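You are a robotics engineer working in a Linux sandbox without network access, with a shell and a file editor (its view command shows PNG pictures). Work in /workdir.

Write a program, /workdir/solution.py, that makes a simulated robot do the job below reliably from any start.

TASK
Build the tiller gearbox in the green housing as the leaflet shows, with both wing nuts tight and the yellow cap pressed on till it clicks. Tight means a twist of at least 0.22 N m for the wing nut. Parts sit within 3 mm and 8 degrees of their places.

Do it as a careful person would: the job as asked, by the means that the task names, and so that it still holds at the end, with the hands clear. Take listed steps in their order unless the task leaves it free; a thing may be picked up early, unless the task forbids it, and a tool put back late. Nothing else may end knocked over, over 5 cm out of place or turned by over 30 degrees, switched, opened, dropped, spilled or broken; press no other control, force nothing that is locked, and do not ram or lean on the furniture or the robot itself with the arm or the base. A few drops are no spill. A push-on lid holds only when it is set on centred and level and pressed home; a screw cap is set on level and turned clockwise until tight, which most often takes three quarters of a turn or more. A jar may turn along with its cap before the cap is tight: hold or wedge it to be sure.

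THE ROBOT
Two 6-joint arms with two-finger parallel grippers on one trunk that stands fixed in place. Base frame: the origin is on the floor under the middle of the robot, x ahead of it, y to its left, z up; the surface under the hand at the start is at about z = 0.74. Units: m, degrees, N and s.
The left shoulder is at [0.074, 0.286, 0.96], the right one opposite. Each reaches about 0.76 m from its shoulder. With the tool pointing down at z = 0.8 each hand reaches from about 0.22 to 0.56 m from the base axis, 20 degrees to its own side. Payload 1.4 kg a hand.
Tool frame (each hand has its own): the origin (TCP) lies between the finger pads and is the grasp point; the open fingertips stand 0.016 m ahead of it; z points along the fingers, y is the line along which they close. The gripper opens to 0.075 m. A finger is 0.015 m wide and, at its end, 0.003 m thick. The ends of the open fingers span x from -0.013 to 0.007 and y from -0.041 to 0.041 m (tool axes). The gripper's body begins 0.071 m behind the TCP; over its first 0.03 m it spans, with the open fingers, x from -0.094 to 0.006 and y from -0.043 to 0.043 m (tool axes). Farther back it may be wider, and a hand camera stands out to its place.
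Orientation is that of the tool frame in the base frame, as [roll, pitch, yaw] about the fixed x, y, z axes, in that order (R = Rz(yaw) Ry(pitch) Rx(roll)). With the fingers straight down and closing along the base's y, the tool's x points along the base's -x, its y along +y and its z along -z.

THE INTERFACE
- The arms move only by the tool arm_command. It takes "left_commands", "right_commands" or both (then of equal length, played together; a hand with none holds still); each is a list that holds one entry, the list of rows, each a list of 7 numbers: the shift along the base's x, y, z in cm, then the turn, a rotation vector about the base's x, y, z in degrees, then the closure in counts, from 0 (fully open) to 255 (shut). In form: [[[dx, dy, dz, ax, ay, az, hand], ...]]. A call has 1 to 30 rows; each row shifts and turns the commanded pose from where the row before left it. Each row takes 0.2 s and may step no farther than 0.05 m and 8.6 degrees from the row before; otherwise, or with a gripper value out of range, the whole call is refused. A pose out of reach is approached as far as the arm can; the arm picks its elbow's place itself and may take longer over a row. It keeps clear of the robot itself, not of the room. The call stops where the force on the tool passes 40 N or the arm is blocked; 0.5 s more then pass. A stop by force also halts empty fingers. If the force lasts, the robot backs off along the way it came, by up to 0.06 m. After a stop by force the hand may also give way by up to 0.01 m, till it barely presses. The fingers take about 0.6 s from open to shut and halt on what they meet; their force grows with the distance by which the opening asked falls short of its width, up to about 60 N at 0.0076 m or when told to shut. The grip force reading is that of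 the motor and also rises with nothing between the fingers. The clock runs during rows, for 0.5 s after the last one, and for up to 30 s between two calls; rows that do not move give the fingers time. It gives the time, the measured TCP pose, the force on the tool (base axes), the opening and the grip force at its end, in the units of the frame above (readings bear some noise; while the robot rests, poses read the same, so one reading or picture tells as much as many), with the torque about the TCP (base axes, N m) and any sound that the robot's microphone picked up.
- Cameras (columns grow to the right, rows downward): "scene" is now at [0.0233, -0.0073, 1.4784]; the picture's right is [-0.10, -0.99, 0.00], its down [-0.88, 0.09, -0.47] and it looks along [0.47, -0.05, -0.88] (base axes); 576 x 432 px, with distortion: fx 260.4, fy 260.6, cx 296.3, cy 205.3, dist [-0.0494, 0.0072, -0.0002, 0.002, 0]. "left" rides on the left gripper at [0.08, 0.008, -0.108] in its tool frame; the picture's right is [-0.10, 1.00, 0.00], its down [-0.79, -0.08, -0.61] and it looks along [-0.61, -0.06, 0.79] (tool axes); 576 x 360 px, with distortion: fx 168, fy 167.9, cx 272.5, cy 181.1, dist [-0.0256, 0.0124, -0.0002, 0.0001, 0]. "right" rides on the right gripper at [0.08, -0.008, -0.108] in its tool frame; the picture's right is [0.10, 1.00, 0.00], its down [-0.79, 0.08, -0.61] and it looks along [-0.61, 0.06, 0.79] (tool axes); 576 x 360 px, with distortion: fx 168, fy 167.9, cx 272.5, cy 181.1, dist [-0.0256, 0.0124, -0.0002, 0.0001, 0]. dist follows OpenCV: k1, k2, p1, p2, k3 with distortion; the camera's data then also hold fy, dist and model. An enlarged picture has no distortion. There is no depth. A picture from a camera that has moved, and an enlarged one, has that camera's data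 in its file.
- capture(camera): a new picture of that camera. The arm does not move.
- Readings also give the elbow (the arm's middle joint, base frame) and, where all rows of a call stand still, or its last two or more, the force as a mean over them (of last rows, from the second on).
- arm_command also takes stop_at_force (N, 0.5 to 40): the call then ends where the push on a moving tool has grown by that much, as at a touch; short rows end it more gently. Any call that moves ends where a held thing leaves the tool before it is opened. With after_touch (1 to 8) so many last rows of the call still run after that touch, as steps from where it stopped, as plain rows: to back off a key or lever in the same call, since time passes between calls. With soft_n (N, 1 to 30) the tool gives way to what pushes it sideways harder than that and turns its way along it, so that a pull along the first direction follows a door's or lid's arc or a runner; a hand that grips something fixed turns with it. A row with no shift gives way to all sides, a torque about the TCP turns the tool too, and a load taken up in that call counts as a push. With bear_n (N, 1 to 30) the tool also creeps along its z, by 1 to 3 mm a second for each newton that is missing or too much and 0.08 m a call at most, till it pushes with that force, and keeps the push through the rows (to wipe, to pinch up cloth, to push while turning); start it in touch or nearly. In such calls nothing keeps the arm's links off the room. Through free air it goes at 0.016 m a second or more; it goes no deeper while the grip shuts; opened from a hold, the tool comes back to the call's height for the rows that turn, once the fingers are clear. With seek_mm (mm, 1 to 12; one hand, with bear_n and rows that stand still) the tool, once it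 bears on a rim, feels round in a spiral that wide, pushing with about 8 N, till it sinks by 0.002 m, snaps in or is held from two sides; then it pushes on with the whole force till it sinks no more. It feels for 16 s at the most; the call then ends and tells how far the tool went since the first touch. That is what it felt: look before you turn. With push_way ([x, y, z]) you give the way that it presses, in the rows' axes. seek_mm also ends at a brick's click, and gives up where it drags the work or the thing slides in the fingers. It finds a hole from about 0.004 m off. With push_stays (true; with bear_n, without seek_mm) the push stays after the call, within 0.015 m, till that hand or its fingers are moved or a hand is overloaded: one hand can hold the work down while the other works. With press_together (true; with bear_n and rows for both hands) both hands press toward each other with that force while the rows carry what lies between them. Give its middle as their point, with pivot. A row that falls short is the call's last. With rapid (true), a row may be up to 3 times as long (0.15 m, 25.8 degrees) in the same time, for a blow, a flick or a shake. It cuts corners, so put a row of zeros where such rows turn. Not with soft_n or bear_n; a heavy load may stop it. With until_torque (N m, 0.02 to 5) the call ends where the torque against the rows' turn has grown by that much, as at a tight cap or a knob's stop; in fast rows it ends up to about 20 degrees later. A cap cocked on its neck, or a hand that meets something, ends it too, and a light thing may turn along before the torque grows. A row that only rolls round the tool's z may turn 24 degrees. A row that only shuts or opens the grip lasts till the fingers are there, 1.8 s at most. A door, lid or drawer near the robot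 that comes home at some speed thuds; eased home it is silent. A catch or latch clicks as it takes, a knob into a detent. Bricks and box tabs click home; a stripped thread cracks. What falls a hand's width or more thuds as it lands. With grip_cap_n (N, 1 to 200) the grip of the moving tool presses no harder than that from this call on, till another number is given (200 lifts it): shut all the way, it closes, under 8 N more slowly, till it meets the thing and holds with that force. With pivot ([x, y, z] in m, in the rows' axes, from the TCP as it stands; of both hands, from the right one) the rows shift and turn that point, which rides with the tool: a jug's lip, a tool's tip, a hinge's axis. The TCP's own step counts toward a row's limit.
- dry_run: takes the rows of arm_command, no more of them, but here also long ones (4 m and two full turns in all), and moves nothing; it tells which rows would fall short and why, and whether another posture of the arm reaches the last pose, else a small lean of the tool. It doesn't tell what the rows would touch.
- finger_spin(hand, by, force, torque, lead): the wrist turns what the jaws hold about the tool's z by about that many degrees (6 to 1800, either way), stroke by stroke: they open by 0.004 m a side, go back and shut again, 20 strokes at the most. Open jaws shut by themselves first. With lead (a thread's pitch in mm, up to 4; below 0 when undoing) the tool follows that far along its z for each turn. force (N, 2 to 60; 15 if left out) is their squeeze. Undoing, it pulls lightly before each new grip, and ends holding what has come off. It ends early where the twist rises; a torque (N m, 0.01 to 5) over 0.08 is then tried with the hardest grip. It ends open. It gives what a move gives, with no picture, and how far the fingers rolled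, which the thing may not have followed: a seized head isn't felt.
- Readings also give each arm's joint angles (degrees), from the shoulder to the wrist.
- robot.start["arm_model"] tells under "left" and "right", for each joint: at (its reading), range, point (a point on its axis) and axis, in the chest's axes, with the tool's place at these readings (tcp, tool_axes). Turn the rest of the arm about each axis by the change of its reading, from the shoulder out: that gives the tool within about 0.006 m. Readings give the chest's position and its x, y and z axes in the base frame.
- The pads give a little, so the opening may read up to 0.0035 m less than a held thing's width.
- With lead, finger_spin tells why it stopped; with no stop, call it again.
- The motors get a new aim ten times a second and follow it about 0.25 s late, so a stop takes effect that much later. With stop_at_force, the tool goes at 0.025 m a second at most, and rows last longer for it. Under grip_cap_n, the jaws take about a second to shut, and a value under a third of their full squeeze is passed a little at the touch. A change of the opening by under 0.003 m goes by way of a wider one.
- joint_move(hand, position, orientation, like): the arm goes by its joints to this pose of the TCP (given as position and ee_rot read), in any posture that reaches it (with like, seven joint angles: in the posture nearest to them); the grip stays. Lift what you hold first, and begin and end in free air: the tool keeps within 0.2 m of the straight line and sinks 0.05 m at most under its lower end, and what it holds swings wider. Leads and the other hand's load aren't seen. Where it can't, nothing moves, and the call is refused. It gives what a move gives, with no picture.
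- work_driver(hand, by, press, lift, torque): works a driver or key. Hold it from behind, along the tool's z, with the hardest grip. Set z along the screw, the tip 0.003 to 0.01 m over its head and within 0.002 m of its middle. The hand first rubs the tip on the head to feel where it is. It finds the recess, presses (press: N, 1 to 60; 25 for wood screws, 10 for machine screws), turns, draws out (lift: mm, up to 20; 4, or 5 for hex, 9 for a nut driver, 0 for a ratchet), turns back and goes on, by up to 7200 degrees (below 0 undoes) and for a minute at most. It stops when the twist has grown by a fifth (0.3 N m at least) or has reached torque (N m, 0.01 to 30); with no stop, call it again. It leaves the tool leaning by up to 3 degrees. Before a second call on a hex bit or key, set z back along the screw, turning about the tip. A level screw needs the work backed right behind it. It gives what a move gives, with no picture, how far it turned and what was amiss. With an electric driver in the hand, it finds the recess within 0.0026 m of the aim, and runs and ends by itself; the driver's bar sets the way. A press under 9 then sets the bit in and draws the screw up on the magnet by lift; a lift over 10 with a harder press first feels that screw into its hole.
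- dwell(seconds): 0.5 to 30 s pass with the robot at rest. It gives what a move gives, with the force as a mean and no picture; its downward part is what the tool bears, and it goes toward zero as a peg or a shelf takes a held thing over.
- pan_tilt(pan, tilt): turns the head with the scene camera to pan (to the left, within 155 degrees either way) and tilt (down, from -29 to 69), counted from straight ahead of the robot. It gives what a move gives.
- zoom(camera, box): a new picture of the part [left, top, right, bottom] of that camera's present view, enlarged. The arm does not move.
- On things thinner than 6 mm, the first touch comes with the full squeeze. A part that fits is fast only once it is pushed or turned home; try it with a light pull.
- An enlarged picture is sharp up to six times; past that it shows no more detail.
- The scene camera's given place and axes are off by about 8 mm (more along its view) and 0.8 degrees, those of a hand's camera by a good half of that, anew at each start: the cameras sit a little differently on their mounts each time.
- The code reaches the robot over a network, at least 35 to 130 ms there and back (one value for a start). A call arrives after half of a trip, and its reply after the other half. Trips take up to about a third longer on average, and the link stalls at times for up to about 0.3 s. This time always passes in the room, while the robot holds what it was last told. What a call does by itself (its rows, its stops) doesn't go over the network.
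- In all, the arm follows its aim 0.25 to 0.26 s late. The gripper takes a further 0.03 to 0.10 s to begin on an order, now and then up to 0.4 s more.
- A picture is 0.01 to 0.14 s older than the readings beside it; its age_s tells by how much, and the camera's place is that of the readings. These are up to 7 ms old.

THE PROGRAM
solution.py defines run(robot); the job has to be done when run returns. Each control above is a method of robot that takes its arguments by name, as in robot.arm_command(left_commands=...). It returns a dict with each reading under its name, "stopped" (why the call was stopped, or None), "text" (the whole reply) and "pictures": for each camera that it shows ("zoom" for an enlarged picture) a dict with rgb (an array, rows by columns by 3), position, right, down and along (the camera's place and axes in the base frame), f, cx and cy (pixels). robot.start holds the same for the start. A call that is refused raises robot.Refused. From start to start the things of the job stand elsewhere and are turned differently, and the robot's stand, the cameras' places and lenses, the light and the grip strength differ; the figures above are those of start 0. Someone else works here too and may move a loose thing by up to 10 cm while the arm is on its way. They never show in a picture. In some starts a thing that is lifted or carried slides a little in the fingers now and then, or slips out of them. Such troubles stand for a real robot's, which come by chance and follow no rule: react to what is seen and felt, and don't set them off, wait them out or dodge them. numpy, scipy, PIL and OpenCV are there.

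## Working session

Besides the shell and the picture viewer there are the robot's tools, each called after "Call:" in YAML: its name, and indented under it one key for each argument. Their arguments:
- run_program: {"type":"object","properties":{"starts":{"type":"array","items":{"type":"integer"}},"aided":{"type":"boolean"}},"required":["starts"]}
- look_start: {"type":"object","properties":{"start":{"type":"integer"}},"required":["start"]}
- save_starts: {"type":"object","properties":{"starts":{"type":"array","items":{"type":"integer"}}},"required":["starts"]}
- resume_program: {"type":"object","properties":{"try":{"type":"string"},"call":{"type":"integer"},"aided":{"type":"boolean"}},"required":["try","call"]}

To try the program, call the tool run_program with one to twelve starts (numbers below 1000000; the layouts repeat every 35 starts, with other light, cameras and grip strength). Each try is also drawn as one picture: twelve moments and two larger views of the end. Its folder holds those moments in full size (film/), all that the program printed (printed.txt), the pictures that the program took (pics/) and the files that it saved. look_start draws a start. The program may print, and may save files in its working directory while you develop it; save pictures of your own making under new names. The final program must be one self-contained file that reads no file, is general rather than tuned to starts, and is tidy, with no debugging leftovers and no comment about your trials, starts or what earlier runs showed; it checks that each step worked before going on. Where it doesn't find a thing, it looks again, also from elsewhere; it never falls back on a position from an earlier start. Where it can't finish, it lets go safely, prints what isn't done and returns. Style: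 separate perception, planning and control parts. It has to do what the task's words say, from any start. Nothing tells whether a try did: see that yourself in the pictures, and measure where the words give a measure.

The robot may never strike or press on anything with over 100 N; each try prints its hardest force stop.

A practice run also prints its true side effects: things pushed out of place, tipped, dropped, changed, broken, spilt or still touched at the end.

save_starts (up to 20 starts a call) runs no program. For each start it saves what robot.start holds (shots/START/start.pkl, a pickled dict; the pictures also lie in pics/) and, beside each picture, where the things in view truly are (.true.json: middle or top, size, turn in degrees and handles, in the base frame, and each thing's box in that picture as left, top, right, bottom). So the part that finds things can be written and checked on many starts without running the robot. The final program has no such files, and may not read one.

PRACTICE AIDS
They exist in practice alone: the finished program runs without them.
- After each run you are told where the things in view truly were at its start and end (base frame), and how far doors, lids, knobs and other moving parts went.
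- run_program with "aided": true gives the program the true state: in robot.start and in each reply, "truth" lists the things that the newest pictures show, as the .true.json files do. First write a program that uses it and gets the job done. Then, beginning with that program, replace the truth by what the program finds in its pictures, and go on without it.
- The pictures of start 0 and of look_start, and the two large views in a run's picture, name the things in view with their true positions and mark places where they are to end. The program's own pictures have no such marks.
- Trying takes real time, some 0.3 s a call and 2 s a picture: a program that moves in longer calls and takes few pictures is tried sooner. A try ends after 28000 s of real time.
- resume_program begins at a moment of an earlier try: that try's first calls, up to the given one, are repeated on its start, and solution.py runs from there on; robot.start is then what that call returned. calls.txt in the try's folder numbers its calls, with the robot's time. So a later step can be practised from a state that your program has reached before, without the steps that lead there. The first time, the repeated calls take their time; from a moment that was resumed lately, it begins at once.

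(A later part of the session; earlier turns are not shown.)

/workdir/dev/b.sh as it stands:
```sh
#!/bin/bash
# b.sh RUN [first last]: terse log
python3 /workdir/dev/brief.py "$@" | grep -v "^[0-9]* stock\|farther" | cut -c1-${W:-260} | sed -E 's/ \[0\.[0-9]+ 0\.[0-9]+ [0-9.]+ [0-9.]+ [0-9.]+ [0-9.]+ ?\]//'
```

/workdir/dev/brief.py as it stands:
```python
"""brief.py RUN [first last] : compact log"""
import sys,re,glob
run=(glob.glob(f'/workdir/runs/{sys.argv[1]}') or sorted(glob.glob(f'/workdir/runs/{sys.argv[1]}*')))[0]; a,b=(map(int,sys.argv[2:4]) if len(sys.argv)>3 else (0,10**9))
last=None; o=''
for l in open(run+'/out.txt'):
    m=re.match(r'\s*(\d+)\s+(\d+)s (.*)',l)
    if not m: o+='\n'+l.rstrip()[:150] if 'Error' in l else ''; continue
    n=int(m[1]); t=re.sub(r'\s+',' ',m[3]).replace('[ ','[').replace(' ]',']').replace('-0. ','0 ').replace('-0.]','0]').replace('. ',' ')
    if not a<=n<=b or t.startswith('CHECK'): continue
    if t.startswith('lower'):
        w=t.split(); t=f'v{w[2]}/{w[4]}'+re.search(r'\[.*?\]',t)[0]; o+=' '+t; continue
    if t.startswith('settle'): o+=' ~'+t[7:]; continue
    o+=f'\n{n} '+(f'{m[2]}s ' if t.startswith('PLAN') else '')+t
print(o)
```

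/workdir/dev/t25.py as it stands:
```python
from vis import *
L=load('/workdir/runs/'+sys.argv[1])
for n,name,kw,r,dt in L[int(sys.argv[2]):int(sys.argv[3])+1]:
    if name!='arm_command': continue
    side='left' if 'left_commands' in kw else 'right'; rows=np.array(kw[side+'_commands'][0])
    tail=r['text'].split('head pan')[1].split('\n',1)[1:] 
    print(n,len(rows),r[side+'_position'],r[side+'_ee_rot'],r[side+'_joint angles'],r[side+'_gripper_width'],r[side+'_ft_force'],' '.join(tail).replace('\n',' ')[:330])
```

```bash
cd /workdir; cat src/c_seats.py src/j_job.py
```

```text
class Hold:
    """A place where the fingers can take a part, in mm. They close square to the z of `axes` in the part's frame.

    at: the point between the pads. span: how far the touched line runs from there along that z, to both sides.
    pad: how far toward the camera, and how far behind the fingertips, that point lies.
    spins: the headings that the hand may have about that z; any, if empty. spare: the least gap to each open finger.
    scrapes: the part lies so low that the fingertips have to close along the table.
    """

    def __init__(self, at, width, span, pad, spins=(), cost=0.0, pitches=(-180, 180), axes=np.eye(3), spare=3.5, scrapes=False):
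        self.at, self.width, self.spins, self.cost = np.array(at) * MM, width * MM, tuple(spins), cost
        self.opening, self.scrapes = (width + 2 * spare) * MM, scrapes
        self.pad, self.pitches, self.axes = np.array([pad[0], 0, TIP_Z - pad[1]]) * MM, pitches, axes
        self.line = self.at + np.outer(np.linspace(-span, span, 7) * MM, axes[:, 2])

    def grips(self, spins, pitches):
        """The tool's pose in the part's frame for each spin and pitch."""
        about = np.array([pose(self.at, self.axes @ turn(UP, spin)) for spin in spins])
        return about[:, None] @ np.array([pose(rotation=tool_rotation(0, pitch)) for pitch in pitches]) @ pose(-self.pad)


def tip_holds(z, width, span, cost=0.0, **limits):
    """Holds near the ends of the fingers: in the middle, deeper, and toward either corner for a pitched hand."""
    pads = (((0, 3.5), 0), ((-1, 6), 0.2), ((3, 3.5), 0.3), ((-3, 3.5), 0.3), ((-3.5, 2.5), 0.4), ((-3, 8), 0.4))
    return [Hold((0, 0, z), width, span, pad, cost=cost + extra, **limits) for pad, extra in pads]


def end_hold(length, cost):
    """A hold on the two ends of a round part that lies on its side."""
    return Hold((0, 0, length / 2), length, 2.5, (0, 3.5), (0, 180), cost, axes=turn([1, 0, 0], 90))


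ALONG_WINGS = np.array([0, 180, 15, 195, -15, 165])
ASKEW_TO_WINGS = np.array([30, 210, -30, 150, 48, 228, -48, 132])
HOLDS = {
    BUSH: tip_holds(18, 25.6, 3) + [Hold((0, 0, 5), 17.7, 3.8, pad, cost=1.0) for pad in ((2.5, 6), (-3, 7))] + [end_hold(21.4, 4.0)],
    PINION: [Hold((0, 0, 66), 11.9, 11, (-3, 10)), *tip_holds(56, 11.9, 11, 1.0)[1:4]],
    DOUBLE: [Hold((0, 0, 55), 11.9, 6.5, (-2, 7))] + tip_holds(55, 11.9, 6.5, 0.6)[2:4],
    OUTPUT: [Hold((0, 0, 73), 11.9, 11, (-3, 10))],
    DOWEL: tip_holds(18, 10, 4) + [end_hold(23.8, 1.0)],
    GASKET: [Hold((x, y, 0.7), 8.9, 0.7, (-0.5, behind), (0, 180), cost, scrapes=behind < 1) for behind, cost, places in
             ((3.5, 0, (-28, -21, 21, 28)), (3.5, 2, (-40, 40)), (0.4, 3, (-40, -21, 21, 40))) for x in places for y in (44.45, -44.45)],
    COVER: [Hold((SHAFT_X[1], 0, 35), 27.6, 7, (-2, 7))],
    NUT: [*tip_holds(6.5, 16, 4, spins=ALONG_WINGS)[:4],
          *(Hold((0, 0, 12.7), 37.2, 1, pad, ALONG_WINGS + 90, 1.5, (-25, 50)) for pad in ((-2.5, 8), (0, 5.5))),
          *tip_holds(6.5, 16, 4, 4.0, spins=ASKEW_TO_WINGS, spare=8.5)[:4]],
    CAP: tip_holds(6.5, 34, 4),
}
# Holds that serve only to put a fallen part down at a tilt that is a step toward standing it up.
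RIGHTING_HOLDS = {
    (DOUBLE, 53): tip_holds(25, 62.5, 5, 1.0)[1::4],
    (OUTPUT, 60): tip_holds(39, 66.5, 5, 1.0)[1::4],
    (NUT, 38): tip_holds(12.7, 37.2, 1, 4.5, spins=(90, 270)),
    (NUT, 128): [Hold((0, 6 * s, 5.45), 10.9, 2, (0.7, 3.5), (0, 180), 0.0, (-25, 25), turn([1, 0, 0], -90 * s), 3) for s in (1, -1)],
}


class Seat:
    """Where a part belongs, in the housing's frame in mm.

    entry: the height of the part's origin at which it first meets the gearbox. drop: how far above its seat it
    may be let go. spins: the turns about its axis that it may have there; any, if None.
    """

    def __init__(self, name, kind, at, entry, drop, spins=None):
        self.name, self.kind, self.spins = name, kind, spins
        self.T, self.travel, self.drop = pose(np.array(at) * MM), (entry - at[2]) * MM, drop * MM


# For a gear: the gear that drives it, and the teeth of the two wheels that meet.
MESHES = {DOUBLE: (PINION, 12, 30), OUTPUT: (DOUBLE, 14, 32)}
COVER_Z = RIM_Z + GASKET_THICKNESS - 0.3
SEATS = [Seat(name + " bush", BUSH, (x, 0, 15.3), BOSS_Z, 4) for name, x in zip(("input", "middle", "output"), SHAFT_X)]
SEATS += [Seat(kind.name, kind, (x, 0, 17.3), 37, 2.5) for kind, x in zip((PINION, DOUBLE, OUTPUT), SHAFT_X)]
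SEATS += [Seat(name + " dowel", DOWEL, (0, y, 34.5), RIM_Z, 3.5) for name, y in (("far", DOWEL_Y), ("near", -DOWEL_Y))]
SEATS += [Seat("gasket", GASKET, (0, 0, RIM_Z), STUD_Z, 6, (0, 180)), Seat("cover", COVER, (0, 0, COVER_Z), 88, 2.5, (0,))]
SEATS += [Seat(name + " wing nut", NUT, (x, 0, COVER_Z + 23), STUD_Z, 0) for name, x in (("left", -STUD_X), ("right", STUD_X))]
SEATS += [Seat("cap", CAP, (SHAFT_X[1], 0, COVER_Z + 34), COVER_Z + 43, 4.5)]


# ======================================================================================
# The job
# ======================================================================================

# A fit that breaks down on an odd picture is met like any other step that goes wrong.
SETBACKS = (Trouble, ValueError, IndexError, cv2.error)


class Job:
    """Fills the seats in the leaflet's order, and starts afresh from a look round when a step goes wrong."""

    def __init__(self, robot):
        arms = [Arm(robot, side) for side in ("left", "right")]
        for arm in arms:
            arm.swing_home()
            arm.calibrate()
        head = Head(robot)
        self.survey = Survey(head)
        self.bench = self.survey.bench
        self.planner = Planner(self.bench, arms)
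        self.hands = {arm: Hand(arm, head, self.bench, self.planner) for arm in arms}

    def hand_of(self, arm):
        """A hand that is ready for work, with the other one out of its way."""
        for other in self.hands.values():
            if other.arm is not arm:
                other.park()
        if not self.hands[arm].aligned:
            self.hands[arm].align()
        return self.hands[arm]

    def take_stock(self, thorough):
        """Find all loose parts, from close by where the scene camera does not show them."""
        bench = self.bench
        for hand in self.hands.values():
            hand.park()
        doubtful, spots = self.survey.look_round()
        LOG("stock", *["%s %.2f %s t%.0f;" % (p.kind.name, p.score, p.middle, p.tilt) for p in bench.loose])
        for point in bench.hiding_places([part.middle for part in doubtful if bench.missing(part.kind)], spots, thorough):
            if not any(bench.missing(kind) for kind in SMALL_KINDS):
                break
            lookout = self.planner.lookout(point)
            if lookout:
                doubtful = self.hand_of(lookout[0]).scan(lookout[1], point, doubtful)
                LOG("scanned", point, [kind.name for kind in SMALL_KINDS if bench.missing(kind)])
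        for part in sorted(doubtful, key=lambda part: -part.weight):
            bench.add(part, 0.65)

    def step(self, seat):
        """Move one part toward filling a seat. A strained plan is dropped if it was made before its arm's errors were known."""
        plan = self.planner.next_move(seat)
        unaligned = [hand.arm for hand in self.hands.values() if not hand.aligned]
        if not plan and unaligned:
            self.hand_of(unaligned[0])
            return
        if not plan:
            for part in self.bench.loose_of(seat.kind):
                self.bench.forget(part)
            raise Trouble("no hand can take the " + seat.kind.name + " to its place")
        LOG("PLAN", seat.name, plan.arm.side, "cost %.1f" % plan.cost, plan.part.kind.name, plan.part.middle, "lean %.0f" % angle_between((plan.part.T @ plan.grip)[:3, 2], -UP), "" if plan.seat else plan.goal[:3, 3])
        hand = self.hand_of(plan.arm)
        if plan.arm in unaligned and plan.cost > 2:
            return
        try:
            if not plan.hold:
                hand.drag(plan)
            elif plan.seat and seat.kind is NUT:
                NutTurner(hand, plan).screw_on()
            elif hand.pick(plan):
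                hand.insert(plan) if plan.seat else hand.put_down(plan.goal)
        except Lost:
            self.bench.forget(plan.part)
            raise
        except Short:
            self.planner.dead_ends.append((plan.arm, (plan.goal if hand.part else plan.part.T) @ plan.grip))
            raise

    def free_hands(self):
        """Get both hands clear and empty."""
        for hand in self.hands.values():
            for attempt in range(4):
                try:
                    hand.withdraw(as_it_came=attempt % 2)
                    if hand.part:
                        hand.put_down(self.planner.resting_place(hand.arm, hand.part, hand.held, hand.source))
                    hand.park()
                    break
                except SETBACKS as trouble:
                    print(f"While getting clear: {trouble}.")

    def search(self, kind, stale, thorough):
        """Make sure that a loose part of a kind is known, in the end by a thorough look round; tells whether it is."""
        for all_over in (True,) if thorough else (False, True):
            if stale or not self.bench.loose_of(kind):
                self.take_stock(all_over)
            stale = False
        return bool(self.bench.loose_of(kind))

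    def fill(self, seat):
        """Work at a seat till its part is in place, or till too much has gone wrong; tells whether it is filled."""
        troubles, stale = 0, False
        for _ in range(20):
            self.planner.whim = 2.0 * min(troubles, 3)
            try:
                if not self.search(seat.kind, stale, thorough=troubles > 1):
                    print(f"No {seat.kind.name} is to be seen anywhere on the bench.")
                    break
                stale = False
                self.step(seat)
            except SETBACKS as trouble:
                print(f"At the {seat.name}: {trouble}.")
                LOG("TROUBLE", seat.name, trouble)
                troubles, stale = troubles + 1, True
                self.free_hands()
            if self.bench.filled(seat) or troubles > 7:
                break
        return self.bench.filled(seat)


def run(robot):
    left = list(SEATS)
    try:
        job = Job(robot)
        while left and job.fill(left[0]):
            left.pop(0)
        job.free_hands()
    except SETBACKS as trouble:
        print("Giving up:", trouble)
    print("Not done: " + ", ".join(seat.name for seat in left) if left else "The gearbox is built.")
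```

```bash
cd /workdir; cat src/g_planner.py
```

```text
# ======================================================================================
# Planning: grips and ways
# ======================================================================================

SPINS, PITCHES = np.arange(0, 360, 15.0), np.arange(-180, 180, 5.0)
BACK_OFF, LIFT, LET_GO, NUT_OPENING = 0.035, 0.03, 0.03, 0.05
LONG_STROKE, SHORT_STROKE = 195, 120
# Points between a hand's camera and what its fingers hold.
SIGHT_LINE = np.linspace((0.07, 0, -0.092), (0.018, 0, -0.005), 12)


@functools.lru_cache(None)
def probes(opening_mm):
    return Gripper(opening_mm * MM).probes()


def hand_room(tools, opening, things, enough=0.012):
    """How far the hand stays from things at each pose."""
    points, room = probes(round(opening / MM))
    gripper, robot = points[:, 0] < 0.01, Thing(ROBOT_MARGIN, pose(TABLE_Z * UP))
    return np.minimum(clearance(spread(tools, points), things, room, enough),
                      clearance(spread(tools, points[gripper][::2]), [robot], room[gripper][::2], enough))


def way_out(T, opening):
    """A pose, drawn back along the fingers as far as is needed for the hand to rise past the robot's plate."""
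    for out in [T] + [backed(T, back) for back in np.arange(0.015, 0.15, 0.015)]:
        if hand_room(np.array([raised(out, z) for z in np.arange(0.02, 0.15, 0.01)]), opening, []).min() > 0.006:
            return out
    return T


@functools.lru_cache(None)
def own_costs(kind, hold):
    """For each pitch, the cost of a hold: high at the pads' edge, infinite where the fingers strike the part."""
    grips = hold.grips((hold.spins or (90,))[:1], PITCHES)[0]
    room = kind.shape.distance(spread(grips, probes(round(hold.opening / MM - 4))[0])).min(-1)
    x, _, z = np.moveaxis(spread(np.linalg.inv(grips), hold.line) / MM, -1, 0)
    inside = np.min([FRONT_X - x, TIP_Z - z, (x - np.interp(-z, -FINGER[:, 0], FINGER[:, 1])) / 1.37], axis=0).max(-1)
    costs = hold.cost + (np.maximum(5.5 - inside, 0) / 1.2) ** 2 * (kind is not GASKET)
    return np.where((room > 0.6 * MM) & (PITCHES >= hold.pitches[0]) & (PITCHES <= hold.pitches[1]), costs, np.inf)


def on_table(kind, R, spot):
    """The pose of a part that touches the table with its middle over a spot."""
    height = -((kind.skin - kind.shape.middle) @ R[2]).min()
    return pose(np.r_[spot[:2], TABLE_Z + height] - R @ kind.shape.middle, R)


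def tips_upright(kind, T):
    """Whether a part is let go at this pose from just above the table; no hand can turn a fallen nut all the way."""
    return kind is NUT and abs(angle_between(T[:3, 2], UP) - NUT.releases[0]) < 1


def come_to_rest(kind, T):
    """How a part will lie after it is put down on the table."""
    tilt = min((0, *kind.tilts), key=lambda tilt: abs(tilt - angle_between(T[:3, 2], UP)))
    axis = turn(UP, heading(T[:3, 2])) @ turn([0, 1, 0], tilt) @ UP
    return on_table(kind, swing(T[:3, 2], axis) @ T[:3, :3], apply(T, kind.shape.middle))


class Transfer:
    """One way to move a part: the arm, the hold, the grip in the part's frame and the part's pose at the end.

    stroke: by how many degrees the hand can turn the part clockwise from there. seat: None if it goes to the table.
    Without a hold, the part is dragged under the shut fingertips.
    """

    def __init__(self, part, arm, hold, grip, goal, cost, stroke):
        self.part, self.arm, self.hold, self.grip, self.goal = part, arm, hold, grip, goal
        self.cost, self.stroke, self.seat = cost, stroke, None


class Planner:
    """Chooses grips and ways that the arms can reach and that keep clear of all on the bench."""

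    def __init__(self, bench, arms):
        self.bench, self.arms = bench, arms
        self.whim, self.dice, self.rated, self.dead_ends = 0.0, np.random.default_rng(0), {}, []

    def others(self, part):
        return [thing for thing in self.bench.things + self.bench.walls if thing is not part]

    def rate(self, part, tools, opening, rise, drop=0.0, wanted=True):
        """The cost, for each arm, of holding a part with the tool at each pose and rising with it.

        It is high where the hand's camera would not see the part, and near poses of which the arm has fallen short.
        A random share of `whim` is added, so that a step that has failed is tried in another way.
        """
        lean = np.degrees(np.arccos(np.clip(-tools[..., 2, 2], -1, 1)))
        chosen = (lean < 66) & (np.abs(tools[..., 2, 1]) < (0.72 if opening else 1)) & wanted
        tools, costs = tools[chosen], np.full((len(self.arms), *lean.shape), np.inf)
        poses = np.array([tools, backed(tools, BACK_OFF), raised(tools, rise)])
        slack = np.array([arm.kinematics.slack(arm.solve(poses)).min(0) for arm in self.arms])
        rated = np.where(slack > 2.5, (np.maximum(20 - slack, 0) / 11) ** 2 + 2 * np.maximum(5 - slack, 0), np.inf)
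        for row, arm in zip(rated, self.arms):
            failed = [np.linalg.norm((tools - T) * [1, 1, 1, 5], axis=(1, 2)) < 0.3 for other, T in self.dead_ends if other is arm]
            row += np.array([0, 10, np.inf])[np.minimum(sum(failed), 2)]
        reached = np.isfinite(rated).any(0)
        room = hand_room(raised(poses[:, reached], drop), opening, self.others(part), 0.008).min(0) / MM
        rated[:, reached] += np.where(room > -1.5, 3 / (room.clip(0) + 1) + 5 * np.maximum(0.6 - room, 0), np.inf)
        sight = clearance(spread(raised(tools[reached], rise - 6 * MM), SIGHT_LINE), self.others(part), floor=0) / MM
        rated[:, reached] += np.clip(8 - sight, 0, 8) / 2
        costs[:, chosen] = rated + (lean[chosen] / 28) ** 2 + self.whim * self.dice.random(rated.shape) ** 0.3
        return costs

    def rate_spins(self, part, hold, goal, opening, rise, drop):
        """The costs of holding a part at its goal for all spins and pitches, remembered while one move is planned."""
        key = (part, *hold.at, *hold.pad, goal.tobytes(), opening)
        if key not in self.rated:
            self.rated[key] = self.rate(part, goal @ hold.grips(SPINS, PITCHES), opening, rise, drop)
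        return self.rated[key]

    def transfers(self, part, T, goals, rise=LIFT, drop=0.0, any_spin=False, stroke=0, righting=()):
        """For each goal that can be reached, the cheapest way to take a part there from the pose T.

        With any_spin the part may end turned about its axis. With a stroke, the open hand must be able to turn that far.
        """
        best = {}
        for hold in (*HOLDS[part.kind], *righting):
            if hold.cost and any(plan.cost < 3 + hold.cost for plan in best.values()):
                break
            # The first spin keeps the fingers level on a leaning part.
            spins = hold.spins or SPINS + (heading(T[2, :2]) if abs(T[2, 2]) < 0.99 else 0)
            grips, opening, own = hold.grips(spins, PITCHES), hold.opening, own_costs(part.kind, hold)
            picks = self.rate(part, T @ grips, opening, LIFT, wanted=np.isfinite(own)) + own
            free = any_spin and hold.axes[2, 2] == 1
            for k, goal in enumerate(goals if np.isfinite(picks).any() else ()):
                if free:
                    places = self.rate_spins(part, hold, goal, NUT_OPENING if stroke else opening, rise, drop)
                    places = np.max([np.roll(places, n, axis=1) for n in range(stroke // 15 + 1)], axis=0)
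                    totals = picks[:, :, None] + places[:, None]
                else:
                    totals = (picks + self.rate(part, goal @ grips, opening, rise, drop, np.isfinite(picks).any(0)))[:, :, None]
                arm, first, last, pitch = np.unravel_index(totals.argmin(), totals.shape)
                if totals.min() < (best[k].cost if k in best else np.inf):
                    end = goal @ spun(SPINS[last] - spins[first]) if free else goal
                    best[k] = Transfer(part, self.arms[arm], hold, grips[first, pitch], end, totals.min(), stroke)
        return sorted(best.values(), key=lambda plan: plan.cost)

    def to_seat(self, part, T, seat):
        """The best way to take a part from the pose T straight to its seat, or None."""
        goals = [self.bench.housing.T @ seat.T @ spun(spin) for spin in seat.spins or (0,)]
        plans = [plan for stroke in ((LONG_STROKE, SHORT_STROKE) if seat.kind is NUT else (0,))
                 for plan in self.transfers(part, T, goals, seat.travel + 0.012, seat.drop, seat.spins is None, stroke)]
        for plan in plans:
            plan.seat, plan.cost = seat, plan.cost + 5 * (plan.stroke == SHORT_STROKE)
        return min(plans, key=lambda plan: plan.cost, default=None)

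    def free_spots(self, part):
        """A few roomy places, away from the table's edge, that both arms or one of them reach with ease."""
        places = np.array([(x, y, 0.005) for x in np.arange(-0.45, 0.46, 0.02) for y in np.arange(-0.18, 0.15, 0.02)])
        grid, brink = apply(self.bench.housing.T, places), np.maximum(-0.1 - places[:, 1], 0) / 0.03
        room = clearance(grid[:, None], self.others(part), enough=0.15, floor=0) - part.shape.extent.min()
        crowding = np.where((room > 0.014) & (grid[:, 0] > 0.2), 0.06 / room.clip(0.01) + brink, np.inf)
        strain = np.array([((np.linalg.norm((grid - arm.kinematics.base)[:, :2], axis=1) - 0.33) / 0.1) ** 2 for arm in self.arms])
        spots = []
        for costs in (strain.max(0), *strain, strain.max(0)):
            costs = costs + crowding + sum(9.0 * (np.linalg.norm(grid - spot, axis=1) < 0.07) for spot in spots)
            spots += [grid[costs.argmin()]] if np.isfinite(costs.min()) else []
        return spots

    def to_table(self, part, R, any_spin):
        """Ways to put a part down on a free spot, with the attitude R turned to any heading."""
        kind, level = part.kind, abs(R[2, 2]) > 0.99
        headings = [0] if level and any_spin else np.arange(0, 360, 30)
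        goals = [on_table(kind, turn(UP, angle) @ R, spot) for spot in self.free_spots(part) for angle in headings]
        goals = [raised(T, LET_GO * tips_upright(kind, T)) for T in goals if clearance(apply(T, kind.skin), self.others(part), floor=0) > 0.008]
        righting = RIGHTING_HOLDS.get((kind, round(angle_between(R[:, 2], UP))), ()) if part.tilt > 70 else ()
        return self.transfers(part, part.T, goals, any_spin=any_spin, righting=righting)

    def steps_aside(self, part):
        """Ways to put a part down so that it is easier to take: upright, else nearer to that, else as it lies."""
        kind = part.kind
        if part.tilt < 30:
            yield self.to_table(part, np.eye(3), kind.period < 90)
        for tilt in (0, *kind.releases):
            if min(tilt, 70) + 8 < part.tilt < tilt + 110:
                yield self.to_table(part, turn([0, 1, 0], tilt) @ turn(UP, np.copysign(90, part.T[2, 1])), kind is not NUT or not tilt)
        if part.tilt > 30:
            yield self.to_table(part, come_to_rest(kind, part.T)[:3, :3], False)

    def by_way_of_table(self, part, seat):
        """The best first step for a part that has to be put down on its way, with the cost of the whole way."""
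        best = None
        for rank, steps in enumerate(self.steps_aside(part)):
            for step in steps[:30]:
                if best and step.cost + 4 > best.cost:
                    break
                then = self.to_seat(part, come_to_rest(part.kind, step.goal), seat)
                step.cost += 2 + then.cost if then else 50 + 20 * rank
                best = step if not best or step.cost < best.cost else best
                if then and then.cost < 4:
                    return best
        return best

    def by_dragging(self, part):
        """The best way to draw a part that no hand can take over the table to where one can, or None."""
        line = part.middle + np.outer(np.arange(0, 0.06, MM), UP)
        top = line[clearance(line[:, None], [part], floor=0) < 6.5 * MM][-1] - 2 * MM * UP
        leaning = np.array([pose(top, tool_rotation(yaw, lean)) for yaw in range(0, 360, 6) for lean in range(0, 66, 4)])
        tools = (leaning[:, None] @ np.array([spun(spin) for spin in SPINS]) @ pose(-TIP_Z * MM * UP)).reshape(-1, 4, 4)
        costs, plans = self.rate(None, tools, 0, 0.02), []
        best = np.argsort(costs.min(0))[:200]
        for way, length in itertools.product(range(0, 360, 30), (0.05, 0.08, 0.12)):
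            steps = np.linspace(0, turn(UP, way)[0] * length, 9)
            goal, swept = shifted(part.T, steps[-1]), apply(part.T, part.kind.skin) + steps[:, None]
            if clearance(swept + 4 * MM * UP, self.others(part)).min() > 3 * MM:
                totals = costs[:, best] + np.max([self.rate(part, pose(step) @ tools[best], 0, 0.02) for step in steps[2::2]], axis=0)
                arm, k = np.unravel_index(totals.argmin(), totals.shape)
                for then in self.transfers(part, goal, [goal]) if np.isfinite(totals.min()) else ():
                    cost = totals.min() + then.cost / 2 + 30 * length
                    plans.append(Transfer(part, self.arms[arm], None, inv(part.T) @ tools[best[k]], goal, cost, 0))
        return min(plans, key=lambda plan: plan.cost, default=None)

    def next_move(self, seat):
        """What to move next so that a seat gets filled: its part, or else something in that part's way; or None."""
        parts, self.rated = self.bench.loose_of(seat.kind), {}
        parts = list(filter(self.bench.on_housing, parts)) or parts
        plans = list(filter(None, (self.to_seat(part, part.T, seat) for part in parts)))
        if all(plan.cost > 7 for plan in plans) and seat.kind is not GASKET:
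            plans += filter(None, (self.by_way_of_table(part, seat) for part in parts))
        for part in parts if not plans else ():
            plans += filter(None, [part.kind in SMALL_KINDS and self.by_dragging(part)])
            for other in self.bench.loose:
                if other.kind not in (seat.kind, GASKET) and clearance(part.middle[None], [other], enough=0.06, floor=0) < 0.06:
                    plans += next(filter(None, self.steps_aside(other)), [])[:1]
        return min(plans, key=lambda plan: plan.cost, default=None)

    def resting_place(self, arm, part, held, source):
        """Where a part can be put down as it sits in the hand: where it came from, or on a free spot."""
        kind, angles = part.kind, np.arange(0, 360, 30)
        tilt = kind.tilts[0] if kind in MESHES else 0
        goals = [on_table(kind, turn(UP, a) @ turn([0, 1, 0], tilt) @ turn(UP, spin), spot)
                 for spot in self.free_spots(part) for a in angles for spin in (angles if tilt else [0])]
        goals = [T for T in goals if clearance(apply(T, kind.skin), self.others(part), floor=0) > 0.008]
        if kind in LARGE_KINDS or not goals:
            return source
        costs = self.rate(part, np.array(goals) @ inv(held), arm.opening + 8 * MM, LIFT, 2 * MM)[self.arms.index(arm)]
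        return goals[costs.argmin()] if np.isfinite(costs.min()) else source

    def viewpoints(self, point, distance):
        """Tool poses from which a hand's camera looks down on a point past the fingers, and their costs for each arm."""
        sight, mount = turn([0, 1, 0], -16) @ UP, self.arms[0].mount[:3, 3]
        rotations = [tool_rotation(yaw, pitch) for yaw in np.arange(0, 360, 30) for pitch in (-15, 0, 15, 30)]
        tools = np.array([pose(point - R @ (distance * sight + mount), R) for R in rotations])
        return tools, self.rate(None, tools, 0.075, 0) + [(angle_between(R @ sight, -UP) / 15) ** 2 for R in rotations]

    def lookout(self, point):
        """An arm, and a pose from which it overlooks the table round a point; None if there is none."""
        tools, costs = self.viewpoints(point, 0.29)
        arm, k = np.unravel_index(costs.argmin(), costs.shape)
        return (self.arms[arm], tools[k]) if np.isfinite(costs.min()) else None

    def vantage(self, arm, point):
        """A pose from which an arm sees a point close by, and from another side than now."""
        tools, costs = self.viewpoints(point, 0.2)
        turned = np.array([angle_between(T[:3, 0], arm.T[:3, 0]) for T in tools])
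        return tools[(costs[self.arms.index(arm)] + 20 * (turned < 45) + 2 * self.dice.random(len(tools))).argmin()]

    def opening(self, part, tool, hold):
        """The widest useful opening with which the fingers get round a hold."""
        narrow = hand_room(tool, hold.opening, self.others(part), 0.003)
        for opening in np.arange(hold.width + 18 * MM, hold.opening, -4 * MM):
            if hand_room(tool, opening, self.others(part), 0.003) > narrow - 0.3 * MM:
                return opening
        return hold.opening

    def lifted(self, arm, T, z):
        """Joint angles for the pose T brought up to a height; if need be it is drawn toward the shoulder, but not against the robot, or tilted."""
        inward = unit((arm.kinematics.base - T[:3, 3]) * [1, 1, 0])
        shifts = np.outer(np.arange(0, 0.15, 0.01), inward) + max(z - T[2, 3], 0) * UP
        lines = np.array([[shifted(T, shift * share) for shift in shifts] for share in (0.25, 0.5, 0.75, 1)])
        options = arm.solve(lines[-1])
        merit = np.minimum(arm.kinematics.slack(options), 5) - 0.6 * np.arange(len(options))
        if merit.argmax():
            merit[1:] -= 1000 * (hand_room(lines[:, 1:], arm.opening, []).min(0) < 0.003)
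        return arm.kinematics.limited(options[merit.argmax()], 2.5)

    def route(self, arm, goal, opening, part=None, held=None):
        """Poses that lead the tool to a goal: out, up, across by the joints, down and in.

        `held` is the pose of a part in the hand. That is carried no higher than the things that it passes call for.
        """
        here, things = arm.T, self.others(part)
        start, end = way_out(here, opening), way_out(goal, opening)
        ways, rooms, rows = [], [], 0
        for z in min(start[2, 3], end[2, 3]) + np.arange(0.005 * self.whim, 0.26, 0.02):
            ends = np.array([self.lifted(arm, T, z) for T in (start, end)])
            if np.isnan(ends).any():
                continue
            rows = rows or 1 + int(max(np.degrees(np.abs(ends[1] - ends[0])).max() / 6, gap(*arm.true_pose(ends))[0] / 0.03))
            across = arm.true_pose(np.linspace(*ends, 3 * rows + 1))
            room = hand_room(across, opening, things, 0.021)
            ways.append(across[::3])
            rooms.append(np.minimum(room, clearance(spread(across @ held, part.kind.skin), things, enough=0.021)) if part else room)
            if rooms[-1].min() > 0.015:
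                break
        top = max(range(len(ways)), key=lambda k: rooms[k].min() - 0.5 * MM * k, default=None)
        if top is None or rooms[top].min() < 0.002:
            raise Trouble("there is no clear way")
        needed = np.max([min(k + 1, top) * ((room < 0.02) | (part is None)) for k, room in enumerate(rooms)], axis=0)
        across = [ways[k][row] for row, k in enumerate(ndimage.maximum_filter1d(needed, 13)[::3])]
        return [start] * (start is not here) + [*across, end] + [goal] * (end is not goal)
```

```bash
cd /workdir; W=220 dev/b.sh 059_start55 478 515; echo ------; W=220 dev/b.sh 059_start55 285 345
```

```text
478  nut 0.47 [0.6 -0.7 -0.2] lag 22
479 swing to 72: 72 turned 2255 w 50.2 [-1.1 0.2 -3.1] [1.2 -1 1.1] [0.1 0.04 0.05]
480  nut 0.52 [-1.1 1 0.3] lag 3
481 HEARD None stopped in row 9 (left hand): the torque grew by the amount asked; the commanded pose is n
481 swing to 120: 95 turned 2252 w 13.9 [0.2 -1.1 -3.3] [2.4 -0.3 1.8] [0.03 -0.13 -0.06]
483  nut 0.36 [-0.9 -1.6 -0.3] lag 20
483 815s PLAN right wing nut right cost 15.3 wing nut [0.638 0.003 0.75] lean 32 [0.638 -0.077 0.74]
486 find wing nut 0.60 233 [-0.5 0.5 0.8 0.3 -0.1 0.6] ~[-1 2.6 0.1] ~[0.2 -0.6 0.1] v0.3/-1.1[-0.5 -1.2] v0.0/-8.1[-3.3 -2.6]
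508 TROUBLE right wing nut no hand can take the wing nut to its place
------

300 432s PLAN cover left cost 4.3 cover [0.575 0.44 0.762] lean 25 
302 find cover 0.73 778 [0.2 4.3 -1.7 0.4 0.2 -0.2] ~[0 -0.6 -0.6]
304 gripped 27.2 of 27.6
307 held cover 0.65 666 [-3 -0.1 0.4 0.1 -0.9 -0.8]
309 held cover 0.64 664 [0 0 0 -0.1 -0.2 0]
310 fix 0.69 404 [0.2 -2 2.1 -0.2 -0.2 -0.2]
311 witness 0.69 0.68 753 [0 0.1 0.3] [-0.6 -0.6 0.3 -0.4 -0.1 -0.3] ~[7.1 -4.7 3.5 5.8 -4.8 6.9] ~[3.6 -3.9 4.8 3.2 -3.9 6.4] ~[3.1 -1.5 2.7 2.5 -1.5 3.7] ~[1.4 -0.2 1.7 1.9 -0.2 2.4]
316 held cover 0.66 663 [-0.4 0 0.1 0 -0.6 -0.2]
317 fix 0.71 512 [0.9 0.9 -0.6 0.2 0 0.2]
318 witness 0.69 0.66 755 [0.1 0.1 0.3] [-0.1 0.6 -0.4 -0.2 -0.2 -0.1] [1.02 0.19 1.33 0.5 0.54 0.41] v39.2/38.3[0.4 -0.8] v31.9/31.3[0.1 -2.9] v24.5/24.3[-0.2 -1.7] v17.2/17.3[-0.4 -1.9] v15.3/10.3[0 -1.4]
324 grope 3 [0.5 -0.4 -15.] [-4.5 4.1 -0.6]
325 grope 4.5 [0.5 -0.5 -13.4] [0.6 0.7 -1.4]
326 grope 6 [-0.5 -1.3 -11.] [-0.1 0.9 -1.7] v10.8/4.0[-0.9 -1.1]
328 grope 3 [-0.2 0.7 -10.] [0.9 0.6 -1.4]
329 grope 4.5 [-0.9 -0.5 -10.] [-0.8 -0.3 -1.2]
330 grope 6 [-0.7 -0.3 -9.3] [-4.6 2.7 -2.3]
331 grope 7.5 [0 1.2 -9.4] [-4.3 4.1 -2.5]
331 held up at 10.8
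333 held cover 0.63 636 [3.1 1.4 -0.7 -0.8 3.9 -1.6]
334 fix 0.69 385 [0.2 0.2 0.1 -0.2 -0.1 0.2]
335 witness 0.72 0.63 745 [-0.1 0 0.3] [0.2 0.2 -1.1 -0.1 -0.1 -0.1] [1.09 0.22 1.49 0.58 0.55 0.45] v12.1/7.2[-1.3 -2.]
337 grope 3 [-0.4 -0.8 -10.9] [0.2 -0.1 -1.5]
338 grope 4.5 [-0.6 -0.9 -10.4] [0.8 1.2 -2.4]
339 grope 6 [0 0 -10.] [1.3 1.6 -1.3]
340 grope 7.5 [0.3 0.4 -9.6] [-1.8 0.9 -2.]
340 held up at 12.1
342 held cover 0.60 631 [1.8 0.2 -0.5 -0.7 3.1 -1.1]
343 fix 0.68 389 [0.1 -0.8 0.8 -0.2 -0.2 -0.1]
344 witness 0.74 0.61 735 [-0.1 0 0.3] [0.1 0.2 -0.8 -0.1 0 -0.1] [1.11 0.22 1.53 0.59 0.57 0.46] v10.9/6.2[0.2 -3.6]
```

```bash
cd /workdir; grep -n -A40 "PLAN right wing nut" runs/059_start55/out.txt | cut -c1-260 | head -70; ls runs/059_start55/dbg | tail -30; ls runs/059_start55/my | tail -30; ls runs/059_start55/film; python3 dev/t25.py 059_start55 484 494 | cut -c1-420
```

```text
430: 483  815s PLAN right wing nut right cost 15.3 wing nut [0.638 0.003 0.75 ] lean 32 [ 0.638 -0.077  0.74 ]
431- 486  825s find wing nut 0.60 233 [-0.5  0.5  0.8  0.3 -0.1  0.6]
432- 487  826s settle [-1.   2.6  0.1]
433- 488  827s settle [ 0.2 -0.6  0.1]
434- 489  828s lower left 0.3 level -1.1 [-0.5 -1.2] [-0.9 -0.6  0.8]
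435- 490  830s lower left 0.0 level -8.1 [-3.3 -2.6] [ 0.  -0.4  0.1]
436- 508  849s stock cap 0.70 [ 0.321 -0.237  0.746] t1; wing nut 0.50 [ 0.634 -0.012  0.748] t91;
437- 508  857s TROUBLE right wing nut no hand can take the wing nut to its place
438- 523  886s stock cap 0.70 [ 0.321 -0.237  0.746] t1;
439- 525  896s confirm wing nut [ 0.634 -0.012  0.748] t91 0.41 0.49
440- 525  896s scanned [ 0.634 -0.012  0.748] []
441- 525  904s TROUBLE right wing nut no hand can take the wing nut to its place
442- 541  936s stock cap 0.70 [ 0.321 -0.237  0.746] t1;
443- 543  945s confirm wing nut [ 0.634 -0.012  0.748] t91 0.32 0.50
444- 543  950s scanned [ 0.634 -0.012  0.748] ['wing nut']
445- 546  957s confirm wing nut [ 0.634 -0.012  0.748] t91 0.45 0.42
446- 546  957s scanned [0.583 0.099 0.75 ] []
447- 546  964s TROUBLE right wing nut no hand can take the wing nut to its place
448- 562  994s stock cap 0.70 [ 0.321 -0.237  0.746] t1;
449- 564 1007s scanned [0.583 0.099 0.75 ] ['wing nut']
450- 567 1019s scanned [ 0.582 -0.041  0.75 ] ['wing nut']
451- 571 1032s scanned [0.336 0.282 0.75 ] ['wing nut']
452- 573 1040s scanned [0.333 0.11  0.74 ] ['wing nut']
453- 578 1052s scanned [ 0.332 -0.09   0.74 ] ['wing nut']
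454- 580 1059s scanned [ 0.331 -0.29   0.74 ] ['wing nut']
455- 582 1065s scanned [ 0.33 -0.49  0.74] ['wing nut']
456- 585 1071s scanned [0.514 0.309 0.74 ] ['wing nut']
457- 587 1078s scanned [0.513 0.109 0.74 ] ['wing nut']
458- 590 1086s scanned [ 0.512 -0.091  0.74 ] ['wing nut']
459- 593 1091s scanned [ 0.511 -0.291  0.74 ] ['wing nut']
460- 595 1095s scanned [ 0.51  -0.491  0.74 ] ['wing nut']
461- 597 1101s scanned [ 0.711 -0.292  0.74 ] ['wing nut']
462- 597 1107s TROUBLE right wing nut no hand can take the wing nut to its place
463- 613 1135s stock cap 0.70 [ 0.321 -0.237  0.746] t1;
464- 615 1152s scanned [0.583 0.099 0.75 ] ['wing nut']
465- 618 1166s scanned [ 0.582 -0.041  0.75 ] ['wing nut']
466- 621 1179s scanned [0.336 0.282 0.75 ] ['wing nut']
467- 624 1193s scanned [0.333 0.11  0.74 ] ['wing nut']
468- 629 1206s scanned [ 0.332 -0.09   0.74 ] ['wing nut']
469- 631 1211s scanned [ 0.331 -0.29   0.74 ] ['wing nut']
470- 634 1217s scanned [ 0.33 -0.49  0.74] ['wing nut']
0473.jpg
0478.jpg
0480.jpg
0483.jpg
0486.jpg
0525.jpg
0543.jpg
0546.jpg
0564.jpg
0567.jpg
0571.jpg
0573.jpg
0578.jpg
0580.jpg
0582.jpg
0587.jpg
0590.jpg
0595.jpg
0597.jpg
0615.jpg
0618.jpg
0621.jpg
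0624.jpg
0629.jpg
0631.jpg
0634.jpg
0642.jpg
0644.jpg
0647.jpg
0649.jpg
0595_right.png
0597_right.png
0599_scene.png
0600_scene.png
0601_scene.png
0602_scene.png
0603_scene.png
0604_scene.png
0605_scene.png
0606_scene.png
0607_scene.png
0608_scene.png
0609_scene.png
0610_scene.png
0611_scene.png
0612_scene.png
0613_scene.png
0615_left.png
0618_right.png
0621_left.png
0624_left.png
0629_right.png
0631_right.png
0634_right.png
0637_left.png
0639_left.png
0642_right.png
0644_right.png
0647_right.png
0649_right.png
00_0s.png
01_41s.png
02_96s.png
03_140s.png
04_201s.png
05_283s.png
06_447s.png
07_622s.png
08_774s.png
09_914s.png
10_1152s.png
11_1318s.png
484 30 [0.2252, 0.4194, 1.0308] [178.5, 13.3, -146.5] [-34.5, -16.1, 0.0, 105.9, 76.9, 91.3, -1.0] 0.0502 [0.8, -0.9, 0.2] 
485 25 [0.6389, 0.0039, 0.7958] [147.9, -8.7, 112.8] [21.9, 74.5, 0.0, 38.4, 34.8, 82.2, 93.9] 0.0 [-0.9, 0.2, 0.5] 
487 9 [0.64, 0.0018, 0.7782] [147.9, -9.2, 112.7] [21.5, 76.2, 0.0, 38.9, 32.6, 81.6, 93.9] 0.0 [-7.4, -2.0, 1.3] 
488 8 [0.6387, 0.005, 0.7782] [148.0, -9.2, 112.9] [21.9, 76.4, 0.0, 38.5, 32.8, 81.7, 94.1] 0.0 [-5.4, -2.3, 0.3] 
489 6 [0.6394, 0.0056, 0.7726] [147.8, -9.3, 112.9] [21.9, 77.1, 0.0, 38.6, 31.9, 81.6, 94.1] 0.0 [-0.9, -0.6, 0.8] 
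490 6 [0.642, 0.0069, 0.7723] [146.9, -9.3, 113.1] [21.9, 77.4, 0.0, 38.5, 30.8, 81.5, 94.1] 0.0 [0.0, -0.4, 0.1] 
491 22 [0.6395, -0.074, 0.7619] [148.7, -8.9, 112.0] [14.2, 70.0, 0.0, 54.9, 24.7, 78.4, 87.9] 0.0 [2.3, 1.4, -0.9] 
492 4 [0.6391, -0.0737, 0.7911] [148.7, -8.9, 112.1] [14.3, 66.7, 0.0, 54.7, 28.2, 78.4, 87.9] 0.0 [-1.1, -0.3, -0.3] 
493 23 [0.2317, -0.4229, 1.0345] [179.4, 15.8, 140.4] [-36.0, -16.7, 0.0, 105.6, 75.3, 90.4, 3.5] 0.0 [0.6, 0.5, 0.3] 
```

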